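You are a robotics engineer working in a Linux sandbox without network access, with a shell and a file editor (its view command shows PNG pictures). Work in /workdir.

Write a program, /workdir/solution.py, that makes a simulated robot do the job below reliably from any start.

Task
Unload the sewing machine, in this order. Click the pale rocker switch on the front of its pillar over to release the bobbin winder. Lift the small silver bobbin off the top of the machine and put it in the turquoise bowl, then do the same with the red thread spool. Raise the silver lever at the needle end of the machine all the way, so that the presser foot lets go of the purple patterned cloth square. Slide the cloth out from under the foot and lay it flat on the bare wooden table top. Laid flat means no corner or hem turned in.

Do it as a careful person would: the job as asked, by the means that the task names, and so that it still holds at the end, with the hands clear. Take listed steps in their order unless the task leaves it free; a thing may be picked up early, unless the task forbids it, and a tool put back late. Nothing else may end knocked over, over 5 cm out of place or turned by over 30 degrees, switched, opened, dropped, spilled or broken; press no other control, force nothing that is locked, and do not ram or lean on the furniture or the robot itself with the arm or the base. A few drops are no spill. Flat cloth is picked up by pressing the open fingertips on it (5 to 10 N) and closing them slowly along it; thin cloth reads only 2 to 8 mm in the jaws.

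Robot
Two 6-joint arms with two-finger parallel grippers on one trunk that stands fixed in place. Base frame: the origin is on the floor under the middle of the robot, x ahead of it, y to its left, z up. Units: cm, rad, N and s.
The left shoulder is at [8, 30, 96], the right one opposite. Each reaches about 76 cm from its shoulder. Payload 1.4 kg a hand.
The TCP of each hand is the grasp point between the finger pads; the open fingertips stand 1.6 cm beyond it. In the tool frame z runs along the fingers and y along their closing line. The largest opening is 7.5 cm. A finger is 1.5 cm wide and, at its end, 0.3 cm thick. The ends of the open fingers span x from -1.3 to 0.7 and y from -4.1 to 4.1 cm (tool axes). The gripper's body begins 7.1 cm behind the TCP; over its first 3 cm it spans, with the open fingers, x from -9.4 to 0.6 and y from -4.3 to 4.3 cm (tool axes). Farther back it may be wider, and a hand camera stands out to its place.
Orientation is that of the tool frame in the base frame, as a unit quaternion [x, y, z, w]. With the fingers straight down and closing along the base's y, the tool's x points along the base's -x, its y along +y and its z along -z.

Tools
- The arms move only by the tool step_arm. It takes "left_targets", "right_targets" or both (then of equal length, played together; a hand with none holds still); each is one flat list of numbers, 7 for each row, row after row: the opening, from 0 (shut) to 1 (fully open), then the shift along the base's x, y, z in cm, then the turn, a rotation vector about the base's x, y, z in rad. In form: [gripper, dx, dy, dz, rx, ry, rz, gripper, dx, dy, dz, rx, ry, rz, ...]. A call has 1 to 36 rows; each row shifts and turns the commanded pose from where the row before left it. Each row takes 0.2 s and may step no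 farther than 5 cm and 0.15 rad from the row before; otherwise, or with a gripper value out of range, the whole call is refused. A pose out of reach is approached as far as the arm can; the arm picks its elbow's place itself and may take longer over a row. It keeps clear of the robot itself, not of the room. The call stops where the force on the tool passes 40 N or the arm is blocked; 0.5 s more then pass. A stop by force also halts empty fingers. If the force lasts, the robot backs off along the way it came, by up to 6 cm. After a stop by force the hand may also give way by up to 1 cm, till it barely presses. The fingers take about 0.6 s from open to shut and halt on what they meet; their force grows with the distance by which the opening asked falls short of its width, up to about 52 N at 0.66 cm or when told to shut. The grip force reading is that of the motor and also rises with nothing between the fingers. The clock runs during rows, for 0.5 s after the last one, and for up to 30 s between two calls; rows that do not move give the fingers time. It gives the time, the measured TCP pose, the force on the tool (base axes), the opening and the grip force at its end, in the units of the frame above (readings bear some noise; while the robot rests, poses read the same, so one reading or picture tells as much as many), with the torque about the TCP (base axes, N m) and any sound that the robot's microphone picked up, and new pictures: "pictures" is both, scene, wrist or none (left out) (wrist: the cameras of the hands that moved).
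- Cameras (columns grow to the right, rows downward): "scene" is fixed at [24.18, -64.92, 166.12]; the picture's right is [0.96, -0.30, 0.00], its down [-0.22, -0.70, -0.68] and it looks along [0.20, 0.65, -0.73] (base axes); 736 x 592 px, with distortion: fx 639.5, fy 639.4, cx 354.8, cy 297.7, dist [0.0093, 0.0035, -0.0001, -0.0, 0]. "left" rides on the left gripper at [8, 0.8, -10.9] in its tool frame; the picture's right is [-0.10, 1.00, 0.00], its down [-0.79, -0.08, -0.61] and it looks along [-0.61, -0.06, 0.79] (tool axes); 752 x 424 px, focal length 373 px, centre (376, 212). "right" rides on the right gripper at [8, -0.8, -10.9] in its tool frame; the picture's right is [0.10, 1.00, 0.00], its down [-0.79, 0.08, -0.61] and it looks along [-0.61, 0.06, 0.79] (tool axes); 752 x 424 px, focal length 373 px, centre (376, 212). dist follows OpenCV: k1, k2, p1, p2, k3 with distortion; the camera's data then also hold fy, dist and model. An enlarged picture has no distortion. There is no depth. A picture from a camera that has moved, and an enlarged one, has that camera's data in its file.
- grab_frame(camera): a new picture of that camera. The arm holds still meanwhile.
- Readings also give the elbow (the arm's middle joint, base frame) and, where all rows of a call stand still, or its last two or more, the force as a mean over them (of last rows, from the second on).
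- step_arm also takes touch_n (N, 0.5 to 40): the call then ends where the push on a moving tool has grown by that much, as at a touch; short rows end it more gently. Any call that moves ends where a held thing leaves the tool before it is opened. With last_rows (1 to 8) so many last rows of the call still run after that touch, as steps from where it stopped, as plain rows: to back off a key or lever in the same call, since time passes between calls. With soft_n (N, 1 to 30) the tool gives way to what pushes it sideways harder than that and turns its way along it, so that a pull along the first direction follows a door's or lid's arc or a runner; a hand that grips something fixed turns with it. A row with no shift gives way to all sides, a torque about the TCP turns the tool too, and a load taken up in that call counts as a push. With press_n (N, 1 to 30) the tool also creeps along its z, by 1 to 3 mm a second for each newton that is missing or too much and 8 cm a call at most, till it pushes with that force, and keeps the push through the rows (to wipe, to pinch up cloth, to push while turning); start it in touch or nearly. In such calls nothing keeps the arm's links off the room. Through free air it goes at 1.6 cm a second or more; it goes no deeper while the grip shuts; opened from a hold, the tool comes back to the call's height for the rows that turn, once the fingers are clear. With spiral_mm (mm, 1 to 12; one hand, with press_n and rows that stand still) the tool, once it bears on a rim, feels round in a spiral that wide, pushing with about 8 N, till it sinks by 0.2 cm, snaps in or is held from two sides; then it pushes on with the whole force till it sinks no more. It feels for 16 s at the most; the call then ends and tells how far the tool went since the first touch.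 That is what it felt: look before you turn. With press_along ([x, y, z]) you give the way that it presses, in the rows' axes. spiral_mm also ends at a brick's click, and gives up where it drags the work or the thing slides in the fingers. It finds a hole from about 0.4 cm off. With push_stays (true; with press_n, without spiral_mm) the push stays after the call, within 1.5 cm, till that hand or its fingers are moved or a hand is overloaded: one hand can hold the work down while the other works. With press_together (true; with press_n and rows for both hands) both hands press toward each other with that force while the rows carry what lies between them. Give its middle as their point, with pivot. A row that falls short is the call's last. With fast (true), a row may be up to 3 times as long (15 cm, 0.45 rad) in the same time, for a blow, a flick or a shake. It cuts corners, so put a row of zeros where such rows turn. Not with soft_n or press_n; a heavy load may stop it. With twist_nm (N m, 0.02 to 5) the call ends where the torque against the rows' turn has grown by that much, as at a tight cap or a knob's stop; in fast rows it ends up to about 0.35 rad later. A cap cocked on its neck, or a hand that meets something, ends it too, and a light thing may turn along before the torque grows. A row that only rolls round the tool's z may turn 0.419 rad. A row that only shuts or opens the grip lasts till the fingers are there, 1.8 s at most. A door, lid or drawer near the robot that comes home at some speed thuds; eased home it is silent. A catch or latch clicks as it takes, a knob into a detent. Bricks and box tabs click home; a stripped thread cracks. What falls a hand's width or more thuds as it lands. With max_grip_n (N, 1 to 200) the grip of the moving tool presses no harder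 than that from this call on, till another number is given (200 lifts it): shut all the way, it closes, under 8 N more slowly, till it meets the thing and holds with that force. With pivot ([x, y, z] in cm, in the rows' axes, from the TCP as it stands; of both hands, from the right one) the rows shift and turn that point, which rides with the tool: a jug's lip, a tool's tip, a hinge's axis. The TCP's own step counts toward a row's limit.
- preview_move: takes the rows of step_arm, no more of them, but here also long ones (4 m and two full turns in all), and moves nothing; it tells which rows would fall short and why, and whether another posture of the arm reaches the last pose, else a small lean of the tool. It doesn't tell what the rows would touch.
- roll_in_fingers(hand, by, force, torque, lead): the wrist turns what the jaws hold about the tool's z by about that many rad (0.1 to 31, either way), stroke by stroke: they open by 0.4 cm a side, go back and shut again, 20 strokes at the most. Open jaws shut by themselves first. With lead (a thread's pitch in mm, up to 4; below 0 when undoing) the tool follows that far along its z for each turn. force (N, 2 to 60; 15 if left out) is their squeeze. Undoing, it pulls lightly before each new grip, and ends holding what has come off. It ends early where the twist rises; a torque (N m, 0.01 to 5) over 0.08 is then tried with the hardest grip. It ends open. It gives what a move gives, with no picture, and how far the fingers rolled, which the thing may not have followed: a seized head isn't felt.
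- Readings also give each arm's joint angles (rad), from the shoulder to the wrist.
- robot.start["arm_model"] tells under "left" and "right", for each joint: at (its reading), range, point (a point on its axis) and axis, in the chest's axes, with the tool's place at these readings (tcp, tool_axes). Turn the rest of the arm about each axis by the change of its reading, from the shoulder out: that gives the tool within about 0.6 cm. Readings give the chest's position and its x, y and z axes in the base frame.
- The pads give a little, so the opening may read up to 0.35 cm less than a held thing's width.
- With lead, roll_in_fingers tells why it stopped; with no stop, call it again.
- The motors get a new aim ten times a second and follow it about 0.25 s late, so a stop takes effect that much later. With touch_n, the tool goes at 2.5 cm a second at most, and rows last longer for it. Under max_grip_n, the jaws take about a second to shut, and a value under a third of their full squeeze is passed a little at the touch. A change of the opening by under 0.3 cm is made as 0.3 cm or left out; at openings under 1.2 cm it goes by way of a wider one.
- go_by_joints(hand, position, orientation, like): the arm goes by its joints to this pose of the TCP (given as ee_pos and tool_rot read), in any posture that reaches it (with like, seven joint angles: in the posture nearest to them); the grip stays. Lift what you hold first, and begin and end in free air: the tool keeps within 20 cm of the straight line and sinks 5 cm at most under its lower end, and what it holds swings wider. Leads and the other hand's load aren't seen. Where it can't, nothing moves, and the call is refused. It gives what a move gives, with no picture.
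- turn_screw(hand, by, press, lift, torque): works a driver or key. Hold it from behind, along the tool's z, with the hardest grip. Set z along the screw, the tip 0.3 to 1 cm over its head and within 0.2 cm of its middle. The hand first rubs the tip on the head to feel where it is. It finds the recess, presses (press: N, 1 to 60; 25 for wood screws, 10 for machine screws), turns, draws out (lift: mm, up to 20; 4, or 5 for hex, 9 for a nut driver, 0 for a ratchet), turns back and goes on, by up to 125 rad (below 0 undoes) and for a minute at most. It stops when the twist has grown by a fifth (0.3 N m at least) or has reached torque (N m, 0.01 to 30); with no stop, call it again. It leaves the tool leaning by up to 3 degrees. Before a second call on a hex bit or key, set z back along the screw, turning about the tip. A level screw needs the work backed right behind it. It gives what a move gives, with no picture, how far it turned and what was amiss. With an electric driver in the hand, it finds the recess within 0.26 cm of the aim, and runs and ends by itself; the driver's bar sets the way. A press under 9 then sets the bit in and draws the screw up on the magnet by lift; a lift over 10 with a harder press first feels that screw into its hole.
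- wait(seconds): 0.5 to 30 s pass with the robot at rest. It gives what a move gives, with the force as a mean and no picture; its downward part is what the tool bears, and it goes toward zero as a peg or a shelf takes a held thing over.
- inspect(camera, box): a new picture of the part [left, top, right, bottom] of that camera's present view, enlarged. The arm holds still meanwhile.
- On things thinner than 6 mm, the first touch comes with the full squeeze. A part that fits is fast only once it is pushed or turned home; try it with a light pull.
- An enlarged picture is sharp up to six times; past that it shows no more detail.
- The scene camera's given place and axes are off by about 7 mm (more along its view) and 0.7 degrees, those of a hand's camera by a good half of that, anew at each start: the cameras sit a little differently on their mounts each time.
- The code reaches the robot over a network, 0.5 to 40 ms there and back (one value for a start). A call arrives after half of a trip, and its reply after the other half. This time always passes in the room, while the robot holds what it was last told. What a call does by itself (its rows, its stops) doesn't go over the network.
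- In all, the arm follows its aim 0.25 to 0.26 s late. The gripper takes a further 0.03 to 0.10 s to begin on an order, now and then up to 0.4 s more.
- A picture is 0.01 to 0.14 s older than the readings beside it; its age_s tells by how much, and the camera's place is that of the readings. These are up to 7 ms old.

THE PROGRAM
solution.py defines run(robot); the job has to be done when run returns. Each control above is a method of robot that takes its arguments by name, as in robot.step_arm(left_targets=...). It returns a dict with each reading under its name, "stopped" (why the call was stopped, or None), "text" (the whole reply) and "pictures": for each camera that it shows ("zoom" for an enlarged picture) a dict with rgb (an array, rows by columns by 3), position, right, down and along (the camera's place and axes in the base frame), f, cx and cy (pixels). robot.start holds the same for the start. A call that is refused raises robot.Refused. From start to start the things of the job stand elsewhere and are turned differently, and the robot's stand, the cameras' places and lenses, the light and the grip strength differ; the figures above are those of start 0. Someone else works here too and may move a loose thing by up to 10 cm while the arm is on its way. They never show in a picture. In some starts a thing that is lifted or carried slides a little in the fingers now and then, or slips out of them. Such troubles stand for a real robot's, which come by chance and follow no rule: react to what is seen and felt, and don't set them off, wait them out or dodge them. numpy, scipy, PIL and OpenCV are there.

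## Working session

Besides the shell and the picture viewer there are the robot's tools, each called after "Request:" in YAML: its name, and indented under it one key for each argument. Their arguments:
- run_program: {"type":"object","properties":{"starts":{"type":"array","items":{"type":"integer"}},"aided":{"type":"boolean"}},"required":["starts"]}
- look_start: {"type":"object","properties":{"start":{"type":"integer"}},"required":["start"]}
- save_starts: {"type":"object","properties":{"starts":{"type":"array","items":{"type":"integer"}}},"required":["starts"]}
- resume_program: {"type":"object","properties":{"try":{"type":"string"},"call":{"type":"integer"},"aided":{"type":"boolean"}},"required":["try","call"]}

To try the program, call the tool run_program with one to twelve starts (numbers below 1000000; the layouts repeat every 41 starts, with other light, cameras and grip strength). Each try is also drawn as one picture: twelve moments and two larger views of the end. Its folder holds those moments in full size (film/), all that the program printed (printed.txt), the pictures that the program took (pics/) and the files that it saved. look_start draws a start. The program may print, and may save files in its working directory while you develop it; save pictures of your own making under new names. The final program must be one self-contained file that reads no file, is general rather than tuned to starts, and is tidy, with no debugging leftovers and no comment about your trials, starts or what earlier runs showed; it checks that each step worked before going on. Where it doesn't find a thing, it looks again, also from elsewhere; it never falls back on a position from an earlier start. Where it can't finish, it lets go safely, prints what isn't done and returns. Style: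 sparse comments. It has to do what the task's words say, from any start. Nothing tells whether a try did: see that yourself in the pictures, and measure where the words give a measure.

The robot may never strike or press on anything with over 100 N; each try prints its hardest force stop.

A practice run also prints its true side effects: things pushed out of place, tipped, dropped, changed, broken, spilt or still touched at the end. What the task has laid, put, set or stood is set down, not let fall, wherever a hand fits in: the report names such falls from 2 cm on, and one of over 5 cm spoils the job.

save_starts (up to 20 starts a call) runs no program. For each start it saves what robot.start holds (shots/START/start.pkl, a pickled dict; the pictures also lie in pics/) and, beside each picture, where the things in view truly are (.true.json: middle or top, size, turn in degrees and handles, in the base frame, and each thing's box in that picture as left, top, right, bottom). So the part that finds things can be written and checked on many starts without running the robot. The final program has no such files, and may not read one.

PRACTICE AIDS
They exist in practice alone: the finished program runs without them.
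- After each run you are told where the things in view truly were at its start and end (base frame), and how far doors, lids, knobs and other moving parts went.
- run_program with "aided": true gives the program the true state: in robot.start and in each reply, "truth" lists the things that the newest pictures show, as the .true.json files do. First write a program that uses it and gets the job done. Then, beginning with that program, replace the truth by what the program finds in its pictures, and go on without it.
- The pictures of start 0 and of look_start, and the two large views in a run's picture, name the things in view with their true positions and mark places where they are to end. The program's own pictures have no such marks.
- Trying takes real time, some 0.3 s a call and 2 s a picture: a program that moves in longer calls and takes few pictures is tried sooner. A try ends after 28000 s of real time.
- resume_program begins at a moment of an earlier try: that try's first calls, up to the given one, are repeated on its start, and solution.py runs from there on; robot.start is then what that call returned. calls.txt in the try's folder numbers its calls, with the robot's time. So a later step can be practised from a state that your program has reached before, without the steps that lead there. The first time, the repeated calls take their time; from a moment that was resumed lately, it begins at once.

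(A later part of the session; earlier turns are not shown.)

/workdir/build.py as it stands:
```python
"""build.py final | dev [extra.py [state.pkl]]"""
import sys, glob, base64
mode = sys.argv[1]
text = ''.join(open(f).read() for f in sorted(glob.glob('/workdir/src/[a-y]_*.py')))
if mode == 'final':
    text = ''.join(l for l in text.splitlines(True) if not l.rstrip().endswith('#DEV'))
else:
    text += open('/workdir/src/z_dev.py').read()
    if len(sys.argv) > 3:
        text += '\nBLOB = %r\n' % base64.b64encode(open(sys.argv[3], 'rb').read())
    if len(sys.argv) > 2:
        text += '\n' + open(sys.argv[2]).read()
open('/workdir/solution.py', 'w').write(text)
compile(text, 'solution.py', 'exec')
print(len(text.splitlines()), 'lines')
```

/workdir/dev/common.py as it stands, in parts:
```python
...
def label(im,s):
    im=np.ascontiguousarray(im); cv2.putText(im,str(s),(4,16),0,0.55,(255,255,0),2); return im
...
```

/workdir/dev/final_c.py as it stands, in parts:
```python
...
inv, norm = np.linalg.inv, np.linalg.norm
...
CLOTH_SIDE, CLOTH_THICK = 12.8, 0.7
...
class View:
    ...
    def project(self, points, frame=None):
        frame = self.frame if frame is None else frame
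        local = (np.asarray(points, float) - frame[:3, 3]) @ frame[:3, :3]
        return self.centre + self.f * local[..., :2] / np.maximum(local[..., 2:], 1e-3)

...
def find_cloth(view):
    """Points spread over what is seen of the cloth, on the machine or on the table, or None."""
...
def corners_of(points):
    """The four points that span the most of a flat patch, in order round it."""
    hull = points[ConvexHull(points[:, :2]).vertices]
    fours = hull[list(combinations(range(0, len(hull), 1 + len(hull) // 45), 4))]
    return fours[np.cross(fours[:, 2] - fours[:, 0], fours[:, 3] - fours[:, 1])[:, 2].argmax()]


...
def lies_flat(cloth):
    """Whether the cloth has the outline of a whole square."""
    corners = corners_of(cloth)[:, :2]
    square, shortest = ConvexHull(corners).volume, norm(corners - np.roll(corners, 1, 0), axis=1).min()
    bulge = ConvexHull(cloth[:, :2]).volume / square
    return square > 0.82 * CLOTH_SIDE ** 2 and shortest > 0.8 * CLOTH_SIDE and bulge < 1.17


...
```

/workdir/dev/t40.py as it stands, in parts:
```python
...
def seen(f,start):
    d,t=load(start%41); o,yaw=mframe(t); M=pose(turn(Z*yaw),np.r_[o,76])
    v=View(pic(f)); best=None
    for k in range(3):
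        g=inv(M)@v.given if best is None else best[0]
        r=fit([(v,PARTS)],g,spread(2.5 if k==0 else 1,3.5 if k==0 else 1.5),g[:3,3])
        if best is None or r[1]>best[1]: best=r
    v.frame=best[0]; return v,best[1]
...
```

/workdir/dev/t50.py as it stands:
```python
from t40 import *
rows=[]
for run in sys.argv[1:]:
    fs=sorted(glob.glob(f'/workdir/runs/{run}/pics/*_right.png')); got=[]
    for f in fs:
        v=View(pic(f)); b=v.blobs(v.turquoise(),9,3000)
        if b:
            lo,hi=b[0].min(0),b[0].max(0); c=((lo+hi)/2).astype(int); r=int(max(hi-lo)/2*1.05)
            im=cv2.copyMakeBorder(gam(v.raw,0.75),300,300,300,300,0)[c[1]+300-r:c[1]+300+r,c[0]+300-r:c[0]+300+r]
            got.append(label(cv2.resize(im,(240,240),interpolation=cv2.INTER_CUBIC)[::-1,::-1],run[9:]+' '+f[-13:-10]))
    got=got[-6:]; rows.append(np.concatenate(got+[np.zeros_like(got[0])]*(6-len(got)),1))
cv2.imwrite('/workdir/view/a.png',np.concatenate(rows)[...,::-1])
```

```bash
cd /workdir/dev && cat > t51.py <<'E'
from t40 import *
ims=[]
for spec in sys.argv[1:]:
    run,_,n=spec.partition(':')
    s=int(run.split('start')[1]); fs=sorted(glob.glob(f'/workdir/runs/{run}/pics/*_left.png'))
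    f=fs[-1] if not n else f'/workdir/runs/{run}/pics/{n}_left.png'
    v,q=seen(f,s); c=find_cloth(v); m=c.mean(0); k=corners_of(c); A=ConvexHull(k[:,:2]).volume
    print(run,f[-12:-9],'q%.2f'%q,'quad %.3f hull/quad %.3f'%(A/CLOTH_SIDE**2,ConvexHull(c[:,:2]).volume/A),norm(k-np.roll(k,1,0),axis=1).round(1),lies_flat(c))
    g=np.stack(np.meshgrid(np.linspace(-11,11,440),np.linspace(11,-11,440),[0.7]),-1).reshape(440,440,3)+m*[1,1,0]
    im=cv2.remap(gam(v.raw,0.7),v.project(g).astype(np.float32),None,cv2.INTER_CUBIC)
    ims.append(label(im,run[9:]+' '+f[-12:-9]))
while len(ims)%3: ims.append(np.zeros_like(ims[0]))
cv2.imwrite('/workdir/view/a.png',np.concatenate([np.concatenate(ims[i:i+3],1) for i in range(0,len(ims),3)])[...,::-1])
E
ls ../runs/071_start555557/pics | grep left.png | tr '\n' ' '; python3 t51.py 071_start250001 071_start7781 071_start65537 071_start777781 071_start555557 071_start999983
```

```text
000_left.png 132_left.png 134_left.png 138_left.png 140_left.png 142_left.png 144_left.png 148_left.png 165_left.png 169_left.png 171_left.png 173_left.png 189_left.png 193_left.png 195_left.png 196_left.png 197_left.png 213_left.png 071_start250001 154 q0.65 quad 0.851 hull/quad 1.110 [12.2 11.5 11.1 12.6] True
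071_start7781 156 q0.59 quad 0.903 hull/quad 1.100 [11.8 12.7 12.2 12.1] True
071_start65537 158 q0.77 quad 0.897 hull/quad 1.100 [11.9 11.8 12.6 12.3] True
071_start777781 150 q0.65 quad 0.895 hull/quad 1.110 [11.8 12.6 12.3 11.9] True
071_start555557 213 q0.66 quad 0.919 hull/quad 1.106 [12.  12.8 12.1 12.1] True
071_start999983 197 q0.59 quad 0.914 hull/quad 1.107 [12.4 11.9 12.5 12.1] True
```

View /workdir/view/a.png

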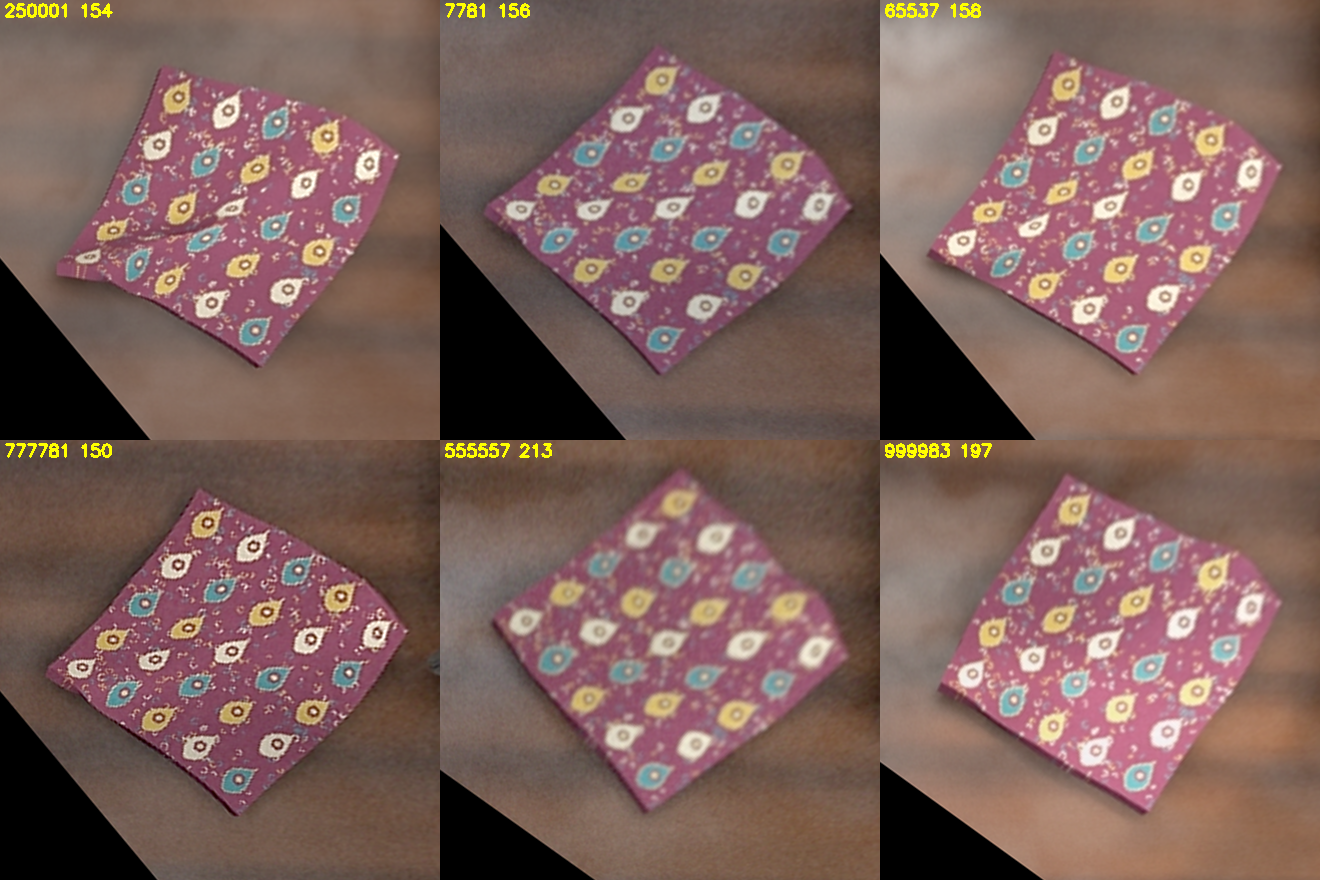

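```bash
cd /workdir/dev && ls ../runs/071_start999983/pics | grep png | tr '\n' ' '; echo; ls ../runs/071_start502/pics | grep png | tr '\n' ' '; echo; sed -n 1,6p ../runs/071_start555557/calls.txt | cut -c1-300; sed -n 140,215p ../runs/071_start555557/calls.txt | cut -c1-160; cat sheet.py
```

```text
000_left.png 000_right.png 000_scene.png 005_right.png 007_right.png 008_scene.png 012_right.png 014_right.png 015_right.png 018_right.png 020_right.png 023_right.png 025_right.png 028_right.png 034_right.png 038_right.png 041_right.png 043_right.png 051_right.png 053_right.png 055_right.png 059_right.png 061_right.png 064_right.png 066_right.png 069_right.png 072_right.png 075_right.png 080_right.png 083_right.png 089_right.png 094_right.png 102_right.png 109_right.png 111_right.png 113_right.png 116_right.png 118_right.png 126_right.png 129_right.png 131_right.png 134_right.png 138_right.png 141_right.png 147_right.png 160_right.png 165_left.png 167_left.png 170_left.png 172_left.png 175_left.png 177_left.png 179_left.png 197_left.png 
000_left.png 000_right.png 000_scene.png 005_right.png 007_right.png 008_scene.png 012_right.png 014_right.png 015_right.png 018_right.png 020_right.png 023_right.png 025_right.png 029_right.png 035_right.png 037_right.png 040_right.png 042_right.png 048_right.png 056_right.png 058_right.png 060_right.png 064_right.png 067_right.png 073_right.png 075_right.png 078_right.png 086_right.png 089_right.png 091_right.png 094_right.png 098_right.png 100_right.png 104_right.png 117_right.png 120_right.png 123_right.png 126_right.png 139_right.png 144_left.png 146_left.png 149_left.png 152_left.png 154_left.png 156_left.png 158_left.png 176_left.png 
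1 2.8 s step_arm
2 6.3 s step_arm
3 7.5 s step_arm
4 7.5 s grab_frame
5 9.0 s step_arm
6 9.0 s grab_frame
140 210.2 s step_arm
141 210.2 s grab_frame
142 211.9 s step_arm
143 211.9 s grab_frame
144 213.1 s step_arm
145 213.1 s grab_frame
146 214.3 s step_arm
147 216.0 s step_arm
148 220.7 s step_arm
149 222.4 s step_arm
150 224.9 s step_arm
151 228.1 s step_arm
152 232.0 s step_arm
153 233.7 s step_arm
154 242.4 s step_arm
155 244.2 s step_arm
156 245.3 s step_arm
157 250.0 s step_arm
158 252.0 s step_arm
159 252.0 s grab_frame
160 254.0 s step_arm
161 256.6 s step_arm
162 256.6 s grab_frame
163 258.2 s step_arm
164 258.2 s grab_frame
165 258.3 s grab_frame
166 258.3 s grab_frame
167 259.5 s step_arm
168 261.2 s step_arm
169 270.9 s step_arm
170 272.6 s step_arm
171 275.2 s step_arm
172 277.7 s step_arm
173 281.8 s step_arm
174 283.5 s step_arm
175 296.6 s step_arm
176 298.4 s step_arm
177 299.5 s step_arm
178 302.0 s step_arm
179 304.0 s step_arm
180 304.0 s grab_frame
181 306.6 s step_arm
import sys,glob,cv2,numpy as np
run=sys.argv[1]; ids=[]
for a in sys.argv[2].split(','):
    ids+=list(range(int(a.split('-')[0]),int(a.split('-')[1])+1)) if '-' in a else [int(a)]
cols=int(sys.argv[3]) if len(sys.argv)>3 else 3
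sc=float(sys.argv[4]) if len(sys.argv)>4 else 0.66
d=sorted(glob.glob(f'/workdir/runs/{run}*'),key=len)[0]
ims=[cv2.imread(f'{d}/v{i:03d}.jpg') for i in ids]
ims=[cv2.resize(i,None,fx=sc,fy=sc,interpolation=cv2.INTER_AREA) for i in ims if i is not None]
w=max(i.shape[1] for i in ims); rows=[]
for k in range(0,len(ims),cols):
    h=max(i.shape[0] for i in ims[k:k+cols]); r=np.zeros((h,w*cols,3),np.uint8)
    for j,i in enumerate(ims[k:k+cols]): r[:i.shape[0],j*w:j*w+i.shape[1]]=i
    rows.append(r)
cv2.imwrite('/workdir/view/a.png',np.concatenate(rows))
```

View /workdir/runs/071_start555557/film.png

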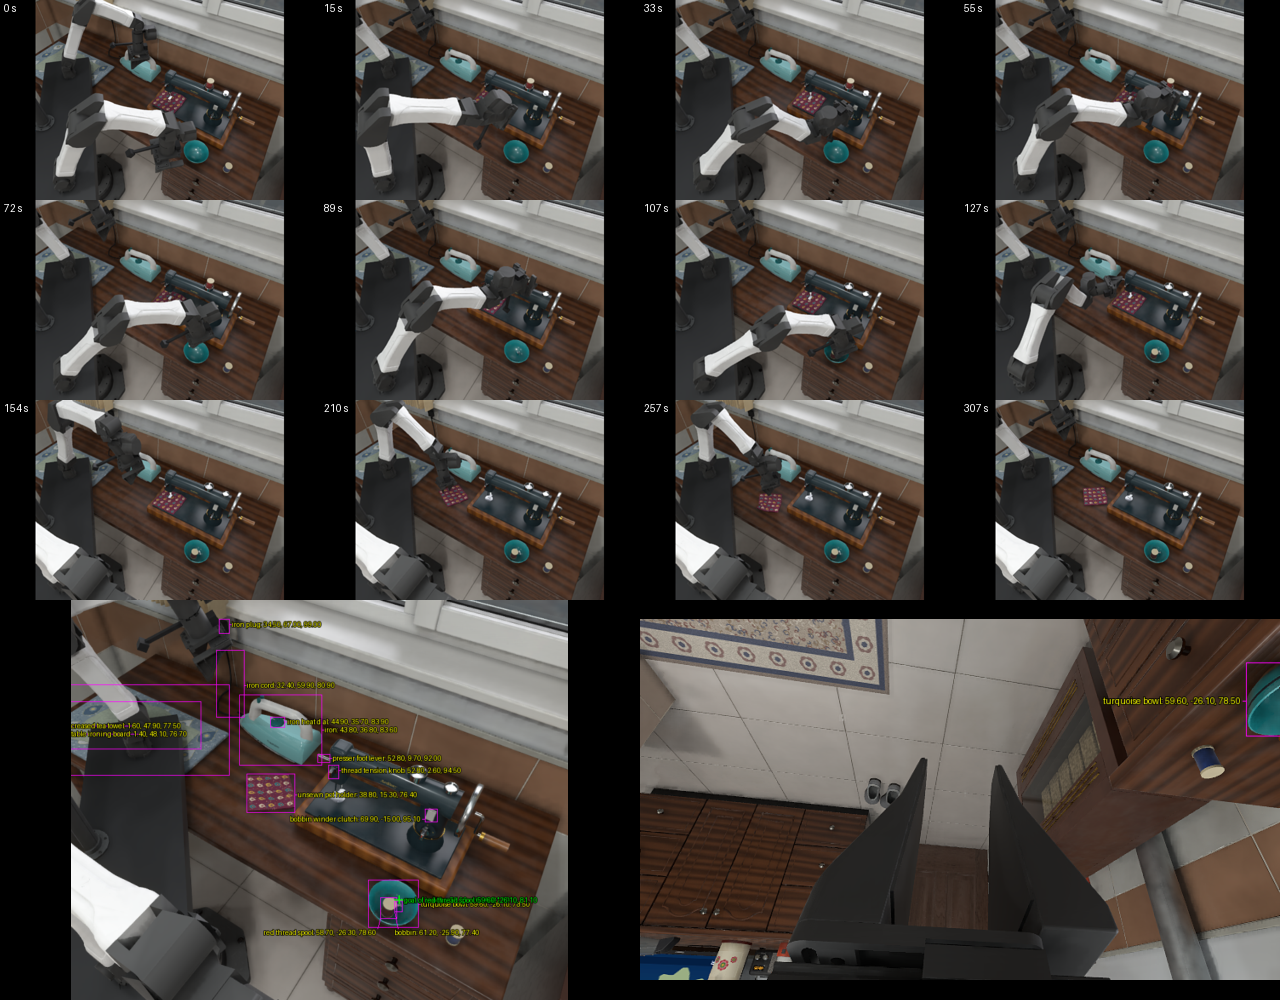

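View /workdir/runs/071_start999983/film.png

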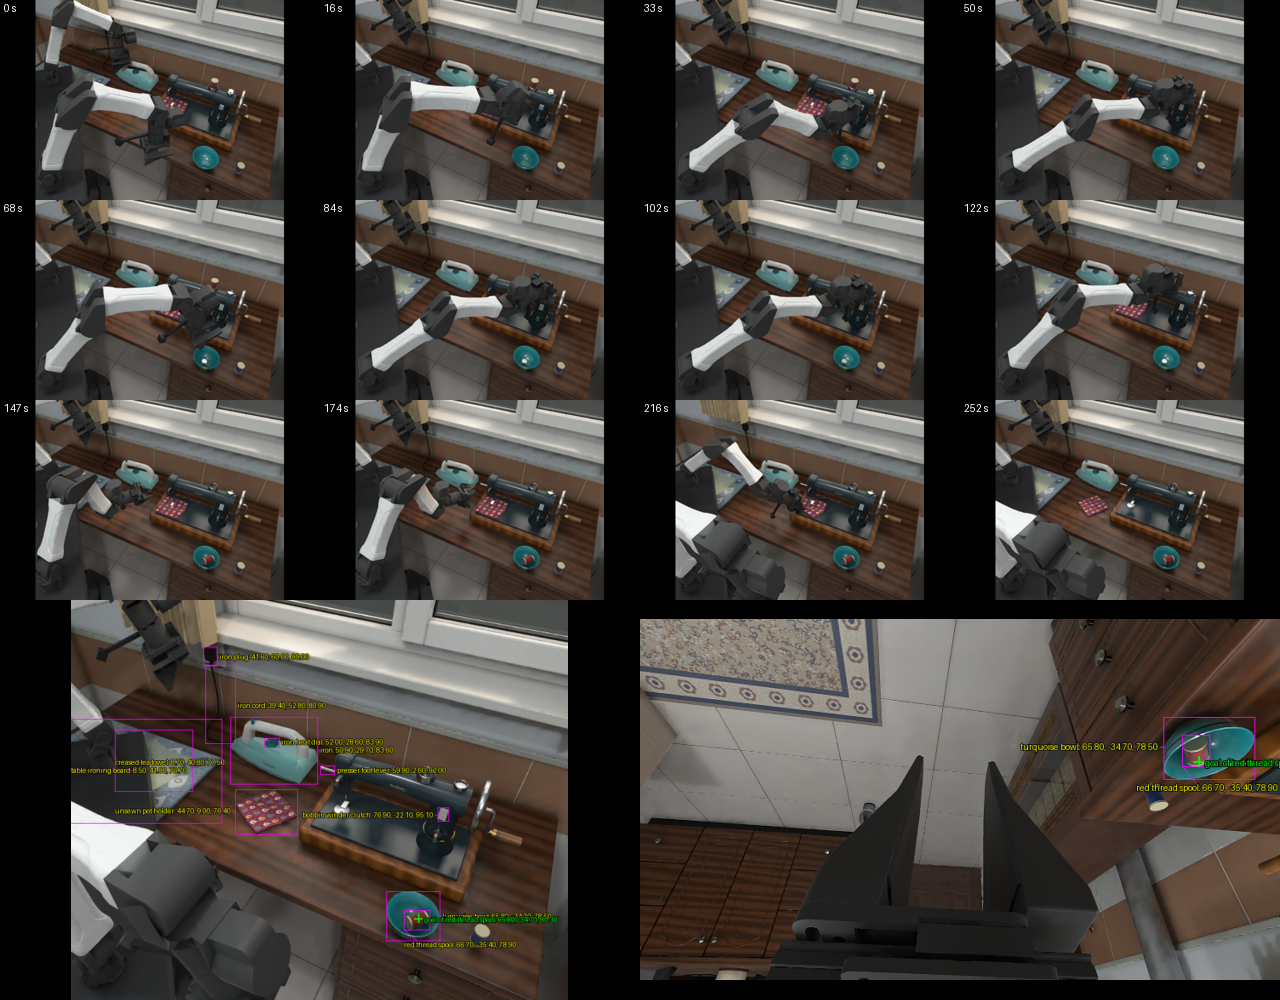

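```bash
cd /workdir/dev && python3 t51.py 071_start555557:165 071_start555557:189 071_start555557:213 && cp ../view/a.png ../view/b.png && python3 t50.py 071_start999983 071_start250001 071_start502 071_start555557 && python3 - <<'E'
import cv2,numpy as np
ims=[cv2.imread(f'/workdir/runs/071_start555557/pics/{n}_left.png') for n in (148,165,189,213)]
cv2.imwrite('/workdir/view/c.png',np.concatenate([np.concatenate(ims[:2],1),np.concatenate(ims[2:],1)]))
E
sed -n '/^def find_cloth/,/^def whole_hems/p' ../src/a_vision.py; sed -n '/^def whole_hems/,$p' ../src/a_vision.py
```

```text
071_start555557 165 q0.63 quad 0.832 hull/quad 1.180 [12.7 11.9 12.4 10. ] False
071_start555557 189 q0.59 quad 0.785 hull/quad 1.179 [12.  12.4  9.4 11.8] False
071_start555557 213 q0.66 quad 0.919 hull/quad 1.106 [12.  12.8 12.1 12.1] True
def find_cloth(view):
    """Points spread over what is seen of the cloth, on the machine or on the table, or None."""
    blobs = view.blobs(view.purple() > 0.35, 9, 200)
    slope = Part('plain', np.r_[box([-23, -12.5, 0], [23, 12.5, 0.6]), box([-21, -10.5, 0], [21, 10.5, 5.0]),
                                box([-18.9, -8.9, 0], [18.9, 8.9, BED_TOP + CLOTH_THICK])])
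    found = []
    for pixels in blobs:
        points = view.onto(pixels, CLOTH_THICK, slope)
        belongs = not found or norm(points.mean(0) - found[0].mean(0)) < 10
        if belongs and norm(np.median(points, 0) - [-28, -4, 0]) < 25:
            found.append(points)
    return np.concatenate(found) if found else None


def find_lever(view, expected):
    """The lever's angle in degrees; the expected one unless the picture speaks against it."""
    def evidence(angle):
        return Edges(view, view.frame, lever_shape(angle), BODY, 2).support(4)
    best = max(np.arange(0, LEVER_DOWN + 1, 5), key=evidence)
    return best if evidence(best) > evidence(expected) + 0.2 else expected


def corners_of(points):
    """The four points that span the most of a flat patch, in order round it."""
    hull = points[ConvexHull(points[:, :2]).vertices]
    fours = hull[list(combinations(range(0, len(hull), 1 + len(hull) // 45), 4))]
    return fours[np.cross(fours[:, 2] - fours[:, 0], fours[:, 3] - fours[:, 1])[:, 2].argmax()]


def on_machine(cloth):
    return BODY[1].distance(cloth * [1, 1, 0] + Z * 2).min() < 0.8


def lies_flat(cloth):
    """Whether the cloth has the outline of a whole square."""
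    corners = corners_of(cloth)[:, :2]
    square, shortest = ConvexHull(corners).volume, norm(corners - np.roll(corners, 1, 0), axis=1).min()
    bulge = ConvexHull(cloth[:, :2]).volume / square
    dlog('  FLAT', shortest, square / CLOTH_SIDE ** 2, bulge)  #DEV
    return square > 0.82 * CLOTH_SIDE ** 2 and shortest > 0.8 * CLOTH_SIDE and bulge < 1.17


def depth_inside(cloth):
    sides = ConvexHull(cloth[:, :2]).equations
    return -(cloth[:, :2] @ sides[:, :2].T + sides[:, 2]).max(1)


def pinch_spot(cloth):
    """A place well inside the cloth's front left corner, on the bed or on the table but not between them."""
    unbacked = np.maximum(0, np.minimum(-15.5 - cloth[:, 0], cloth[:, 0] + 24.5))
    return cloth[np.argmin(cloth[:, :2] @ [0.7, 0.7] + 3 * np.maximum(0, 3.1 - depth_inside(cloth)) + 3 * unbacked)]


def whole_hems(cloth):
def whole_hems(cloth):
    """The middle and outward normal of each side, the likeliest whole and handy ones first."""
    starts = corners_of(cloth)
    ends = np.roll(starts, -1, 0)
    lengths = norm(ends - starts, axis=1)
    outs = np.cross(ends - starts, Z) / lengths[:, None]
    order = np.argsort(np.abs(lengths - 0.97 * CLOTH_SIDE) + outs @ [1, 1, 0])
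    return list(zip((starts + ends)[order] / 2, outs[order]))
```

View /workdir/view/b.png

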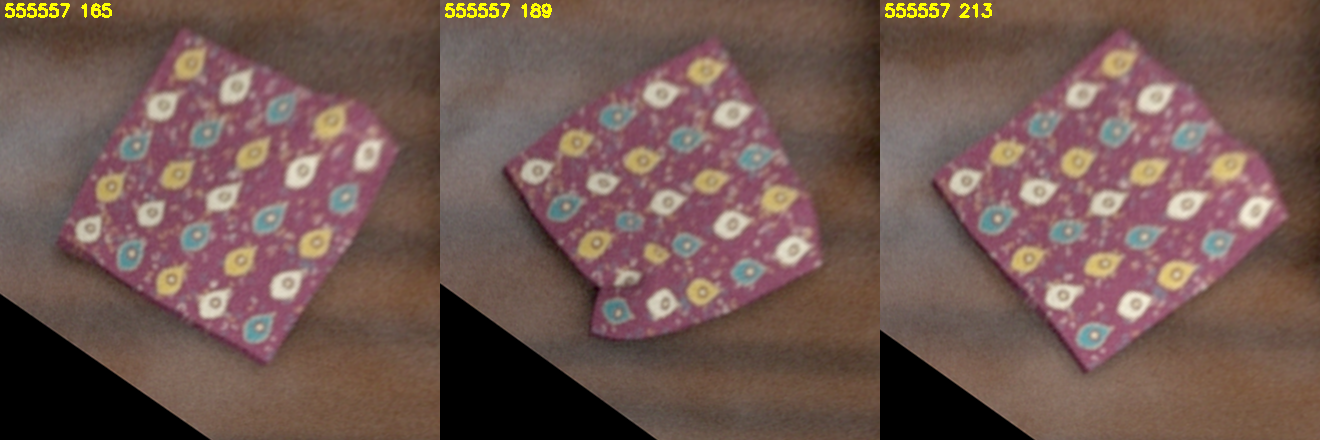

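View /workdir/view/a.png

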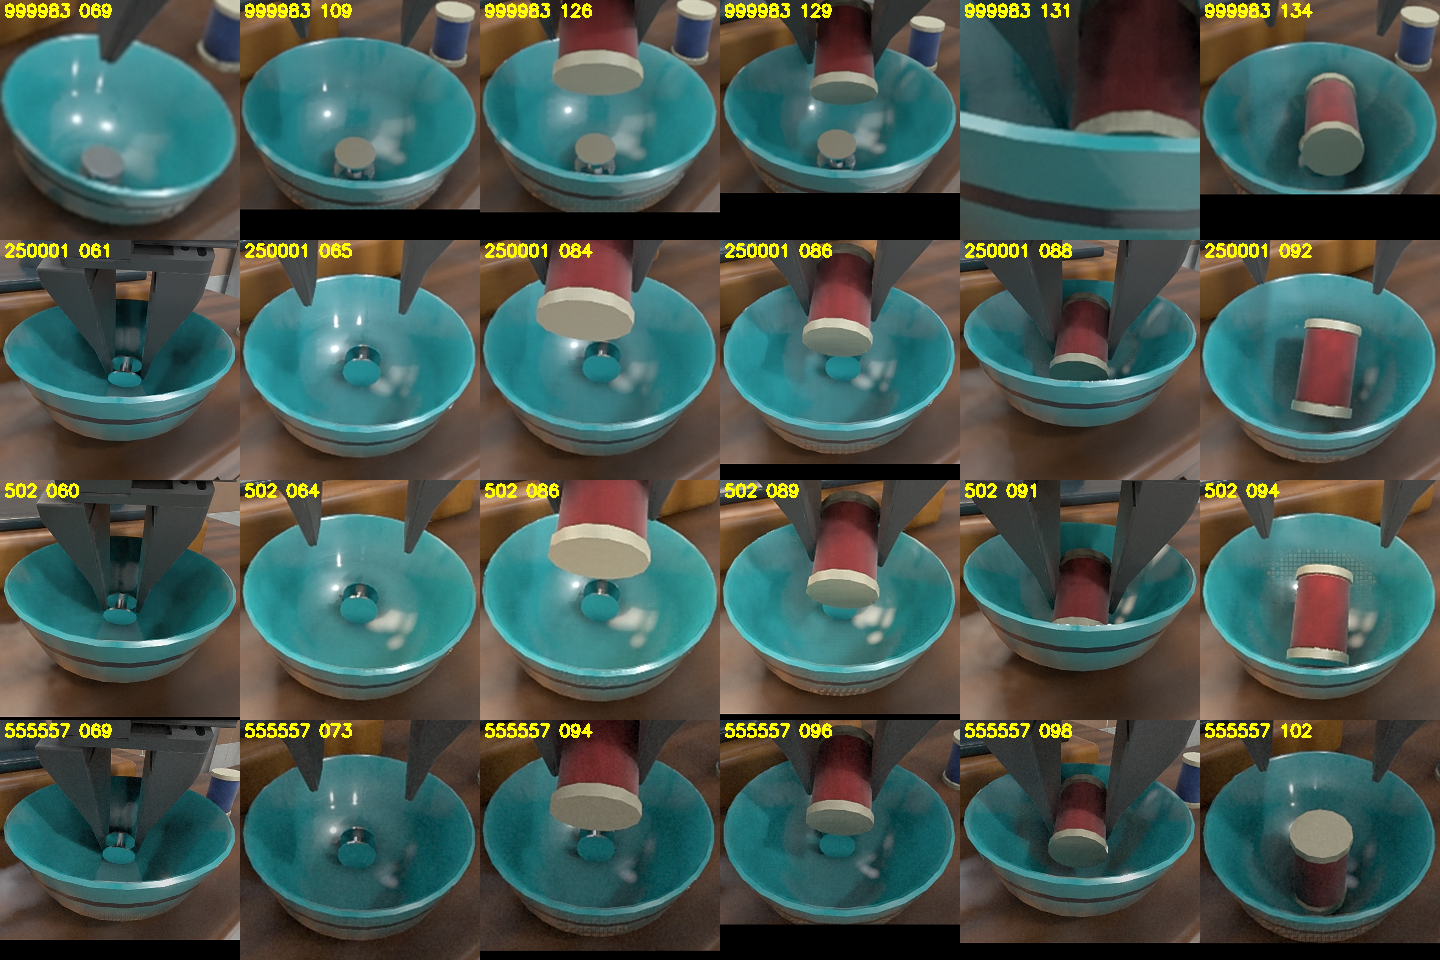

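```bash
cd /workdir && cat dev/x17.py dev/x18.py dev/x21.py dev/res.sh dev/var.sh; cat src/z_dev.py; python3 build.py dev && md5sum solution.py
```

```text
FORCE, WIDE, ROWS, STEADY = 3.5, 5, 9, False
#VAR
def run(robot):
    job = Job(robot)
    dev_start(job)
    hand = job.left
    hand.note(robot.start)
    dev_truth(job, 'unsewn pot holder')
    hand.stroke(FORCE, 1.3, WIDE)
    hand.travel(shift(Z * 3 - hand.tool[:3, 2] * 3) @ hand.tool)
    hand.shots = [0] * 4
    job.cloth = np.array([-32, -4, 0.7])
    lies_flat(job.see_cloth())
    dev_truth(job, 'unsewn pot holder')
#VAR
def run(robot):
    job = Job(robot)
    dev_start(job)
    hand = job.left
    hand.note(robot.start)
    hand.stroke(6, 1.3, 6.5)
    hand.travel(shift(Z * 3 - hand.tool[:3, 2] * 3) @ hand.tool)
    hand.shots = [0] * 4
    job.cloth = np.array([-32, -4, 0.7])
    for k in range(4):
        cloth = job.see_cloth()
        lies_flat(cloth)
        dev_truth(job, 'unsewn pot holder')
        if k < 3:
            job.spread_cloth(cloth)
def run(robot):
    job = Job(robot)
    dev_start(job)
    hand = job.left
    hand.note(robot.start)
    hand.unwind()
    hand.shots = [0] * 4
    job.spread_cloth(job.see_cloth())
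    try:
        job.persist(job.lay_cloth)
    except Unfinished as e:
        print(e)
#!/bin/bash
# res.sh RUN STATE [xN] : build for resuming, print the call number
cd /workdir
python3 build.py dev dev/${3:-x0}.py runs/$1/state_$2.pkl
t=$(grep -a "=== STATE $2 time" runs/$1/dev.txt | tail -1 | awk '{print ($(NF-1)>$NF)?$(NF-1):$NF}')
grep -a -A2 " $t s" runs/$1/calls.txt
#!/bin/bash
# var.sh RUN STATE xN 'python line'
cd /workdir
python3 - "$3" "$4" <<'P'
import sys
t=open('dev/%s.py'%sys.argv[1]).read().replace('#VAR',sys.argv[2])
open('dev/xv.py','w').write(t)
P
bash dev/res.sh $1 $2 xv | head -2


import time, os
DEV = dict(n=0, log=open('dev.txt', 'w'), views=[], robot=None)
np.set_printoptions(precision=2, suppress=True, linewidth=200)


def dlog(*a):
    print(*a, file=DEV['log'], flush=True)


def dev_step(hand, steps, options):
    r = hand.reply
    total = np.sum(steps, 0)
    sound = [l for l in r['text'].splitlines() if 'sound' in l.lower() or 'hear' in l.lower()]
    t = hand.tool
    dlog('t%.1f' % r['time'], hand.side[0], len(steps), 'd', total[:3], '%.0f' % np.degrees(norm(total[3:])), {k: np.round(v, 1).tolist() for k, v in options.items()} or '', '->', t[:3, 3],
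         'pitch %.0f' % np.degrees(-np.arcsin(t[2, 2])), 'w', hand.width, 'g', r[hand.side + '_finger_force'], 'F', hand.machine[:3, :3].T @ r[hand.side + '_contact_force'], r['stopped'] or '', *sound)
    more = [l for l in r['text'].splitlines() if not l.startswith(('left_', 'right_', 'chest', 'time', 'right joints', 'left joints', 'heard', 'stopped', 'stops so far'))]
    if more:
        dlog('   TEXT', more)


def dev_save(view, name, parts=(), frame=None, marks=()):
    DEV['n'] += 1
    im = np.ascontiguousarray((255 * (view.raw / 255.) ** 0.75).astype(np.uint8))
    if len(parts):
        for p in Edges(view, view.frame if frame is None else frame, parts, (), 4).pixels:
            cv2.circle(im, tuple(p.round().astype(int)), 0, (0, 255, 0), -1)
    for p in marks:
        cv2.circle(im, tuple(np.clip(view.project(p), -999, 9999).round().astype(int)), 3, (255, 255, 0), 1)
    if view.size[0] == 752:
        im = np.ascontiguousarray(im[::-1, ::-1])
    cv2.putText(im, '%d %s' % (DEV['n'], name), (4, 16), 0, 0.55, (255, 255, 0), 2)
    cv2.imwrite('v%03d.jpg' % DEV['n'], im[..., ::-1], [1, 92])
    with open('v%03d.pkl' % DEV['n'], 'wb') as f:
        pickle.dump(dict(png=cv2.imencode('.png', view.raw)[1], f=view.f, centre=view.centre, given=view.given, frame=view.frame, free=np.packbits(view.free), name=name), f)
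    return DEV['n']


def dev_look(hand, view, parts, support, before):
    n = dev_save(view, 'q%.2f' % support, parts)
    dlog('  look v%d q %.2f' % (n, support), 'moved', hand.tool[:3, 3] - before[:3, 3], 'joints', np.degrees(hand.faults[:6]).round(1), 'at', hand.tool[:3, 3])


def dev_mount(hand, shots, mount, support):
    for view, parts in shots:
        n = dev_save(view, 'mount %.2f' % support, parts, mount)
    o = offset(mount, hand.given_mount, hand.given_mount[:3, 3])
    dlog('  mount v%d q %.2f' % (n, support), o[:3], np.degrees(o[3:]))


def dev_truth(job, *names):
    if 'truth' not in job.robot.start and BLOB is None:
        return
    r = job.robot.grab_frame(camera='scene')
    dev_save(View(r['pictures']['scene']), 'scene')
    t = r.get('truth')
    if not t:
        return
    t = {x['name']: x for x in (t if isinstance(t, list) else t['things'])}
    if 'sewing machine' in t:
        m = t['sewing machine']
        DEV['M'] = pose(turn(Z * np.radians(m['yaw'])), np.r_[m['centre'][:2], 76])
    M = DEV.get('M', job.right.machine)
    for name in names:
        for k, x in t.items():
            if name == k:
                dlog('  TRUTH', k, apply(inv(M), x['centre']), {a: x[a] for a in ('now', 'tilt', 'lies_open', 'top_z') if a in x}, apply(inv(M), x['own_corners']).round(1).tolist() if 'own_corners' in x else '')


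def dev_pack(v):
    return dict(jpg=cv2.imencode('.png', v.raw)[1], f=v.f, centre=v.centre, given=v.given, frame=v.frame, free=np.packbits(v.free))


def dev_unpack(d):
    g = d['given']
    v = View(dict(rgb=cv2.imdecode(d['jpg'], 1), f=d['f'], cx=d['centre'][0] + .5, cy=d['centre'][1] + .5, right=g[:3, 0], down=g[:3, 1], along=g[:3, 2], position=g[:3, 3]))
    v.frame, v.free = d['frame'], np.unpackbits(d['free'])[:v.free.size].reshape(v.free.shape)
    return v


def dev_state(job, name):
    if name.isdigit():
        DEV['step'] = int(name)
    hands = {h.side: {k: v for k, v in h.__dict__.items() if k not in ('robot', 'reply', 'arm', 'shots')} for h in (job.left, job.right)}
    arms = {h.side: h.arm.__dict__ for h in (job.left, job.right)}
    rest = {k: v for k, v in job.__dict__.items() if k not in ('robot', 'left', 'right', 'before') and not isinstance(v, (View, Hand))}
    before = [dev_pack(v) for v in getattr(job, 'before', [[]])[0]]
    DEV['states'] = DEV.get('states', 0) + 1
    name = name if not os.path.exists('state_%s.pkl' % name) else '%s%d' % (name, DEV['states'])
    pickle.dump(dict(hands=hands, arms=arms, rest=rest, M=DEV.get('M'), step=DEV.get('step', 0), before=before), open('state_%s.pkl' % name, 'wb'))
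    dlog('=== STATE', name, 'time', job.right.reply['time'], job.left.reply['time'])


BLOB = None


def dev_start(job):
    if BLOB is None:
        return 0
    import base64
    s = pickle.loads(base64.b64decode(BLOB))
    job.__dict__.update(s['rest'])
    job.before = [dev_unpack(d) for d in s['before']], job.bowl
    for side in ('left', 'right'):
        h = getattr(job, side)
        h.__dict__.update(s['hands'][side])
        h.arm.__dict__.update(s['arms'][side])
    if s['M'] is not None:
        DEV['M'] = s['M']
    DEV['step'] = s['step']
    return s['step']


class Hand(Hand):
    def __init__(self, robot, side):
        if BLOB is None:
            return super().__init__(robot, side)
        self.robot, self.arm, self.reply, self.shots = robot, Arm.__new__(Arm), dict(time=0, stopped=None), []


def dev_cloth(job):
    pass
1500 lines
eb7e34db9612d0014fc306174ad66a1f  solution.py
```

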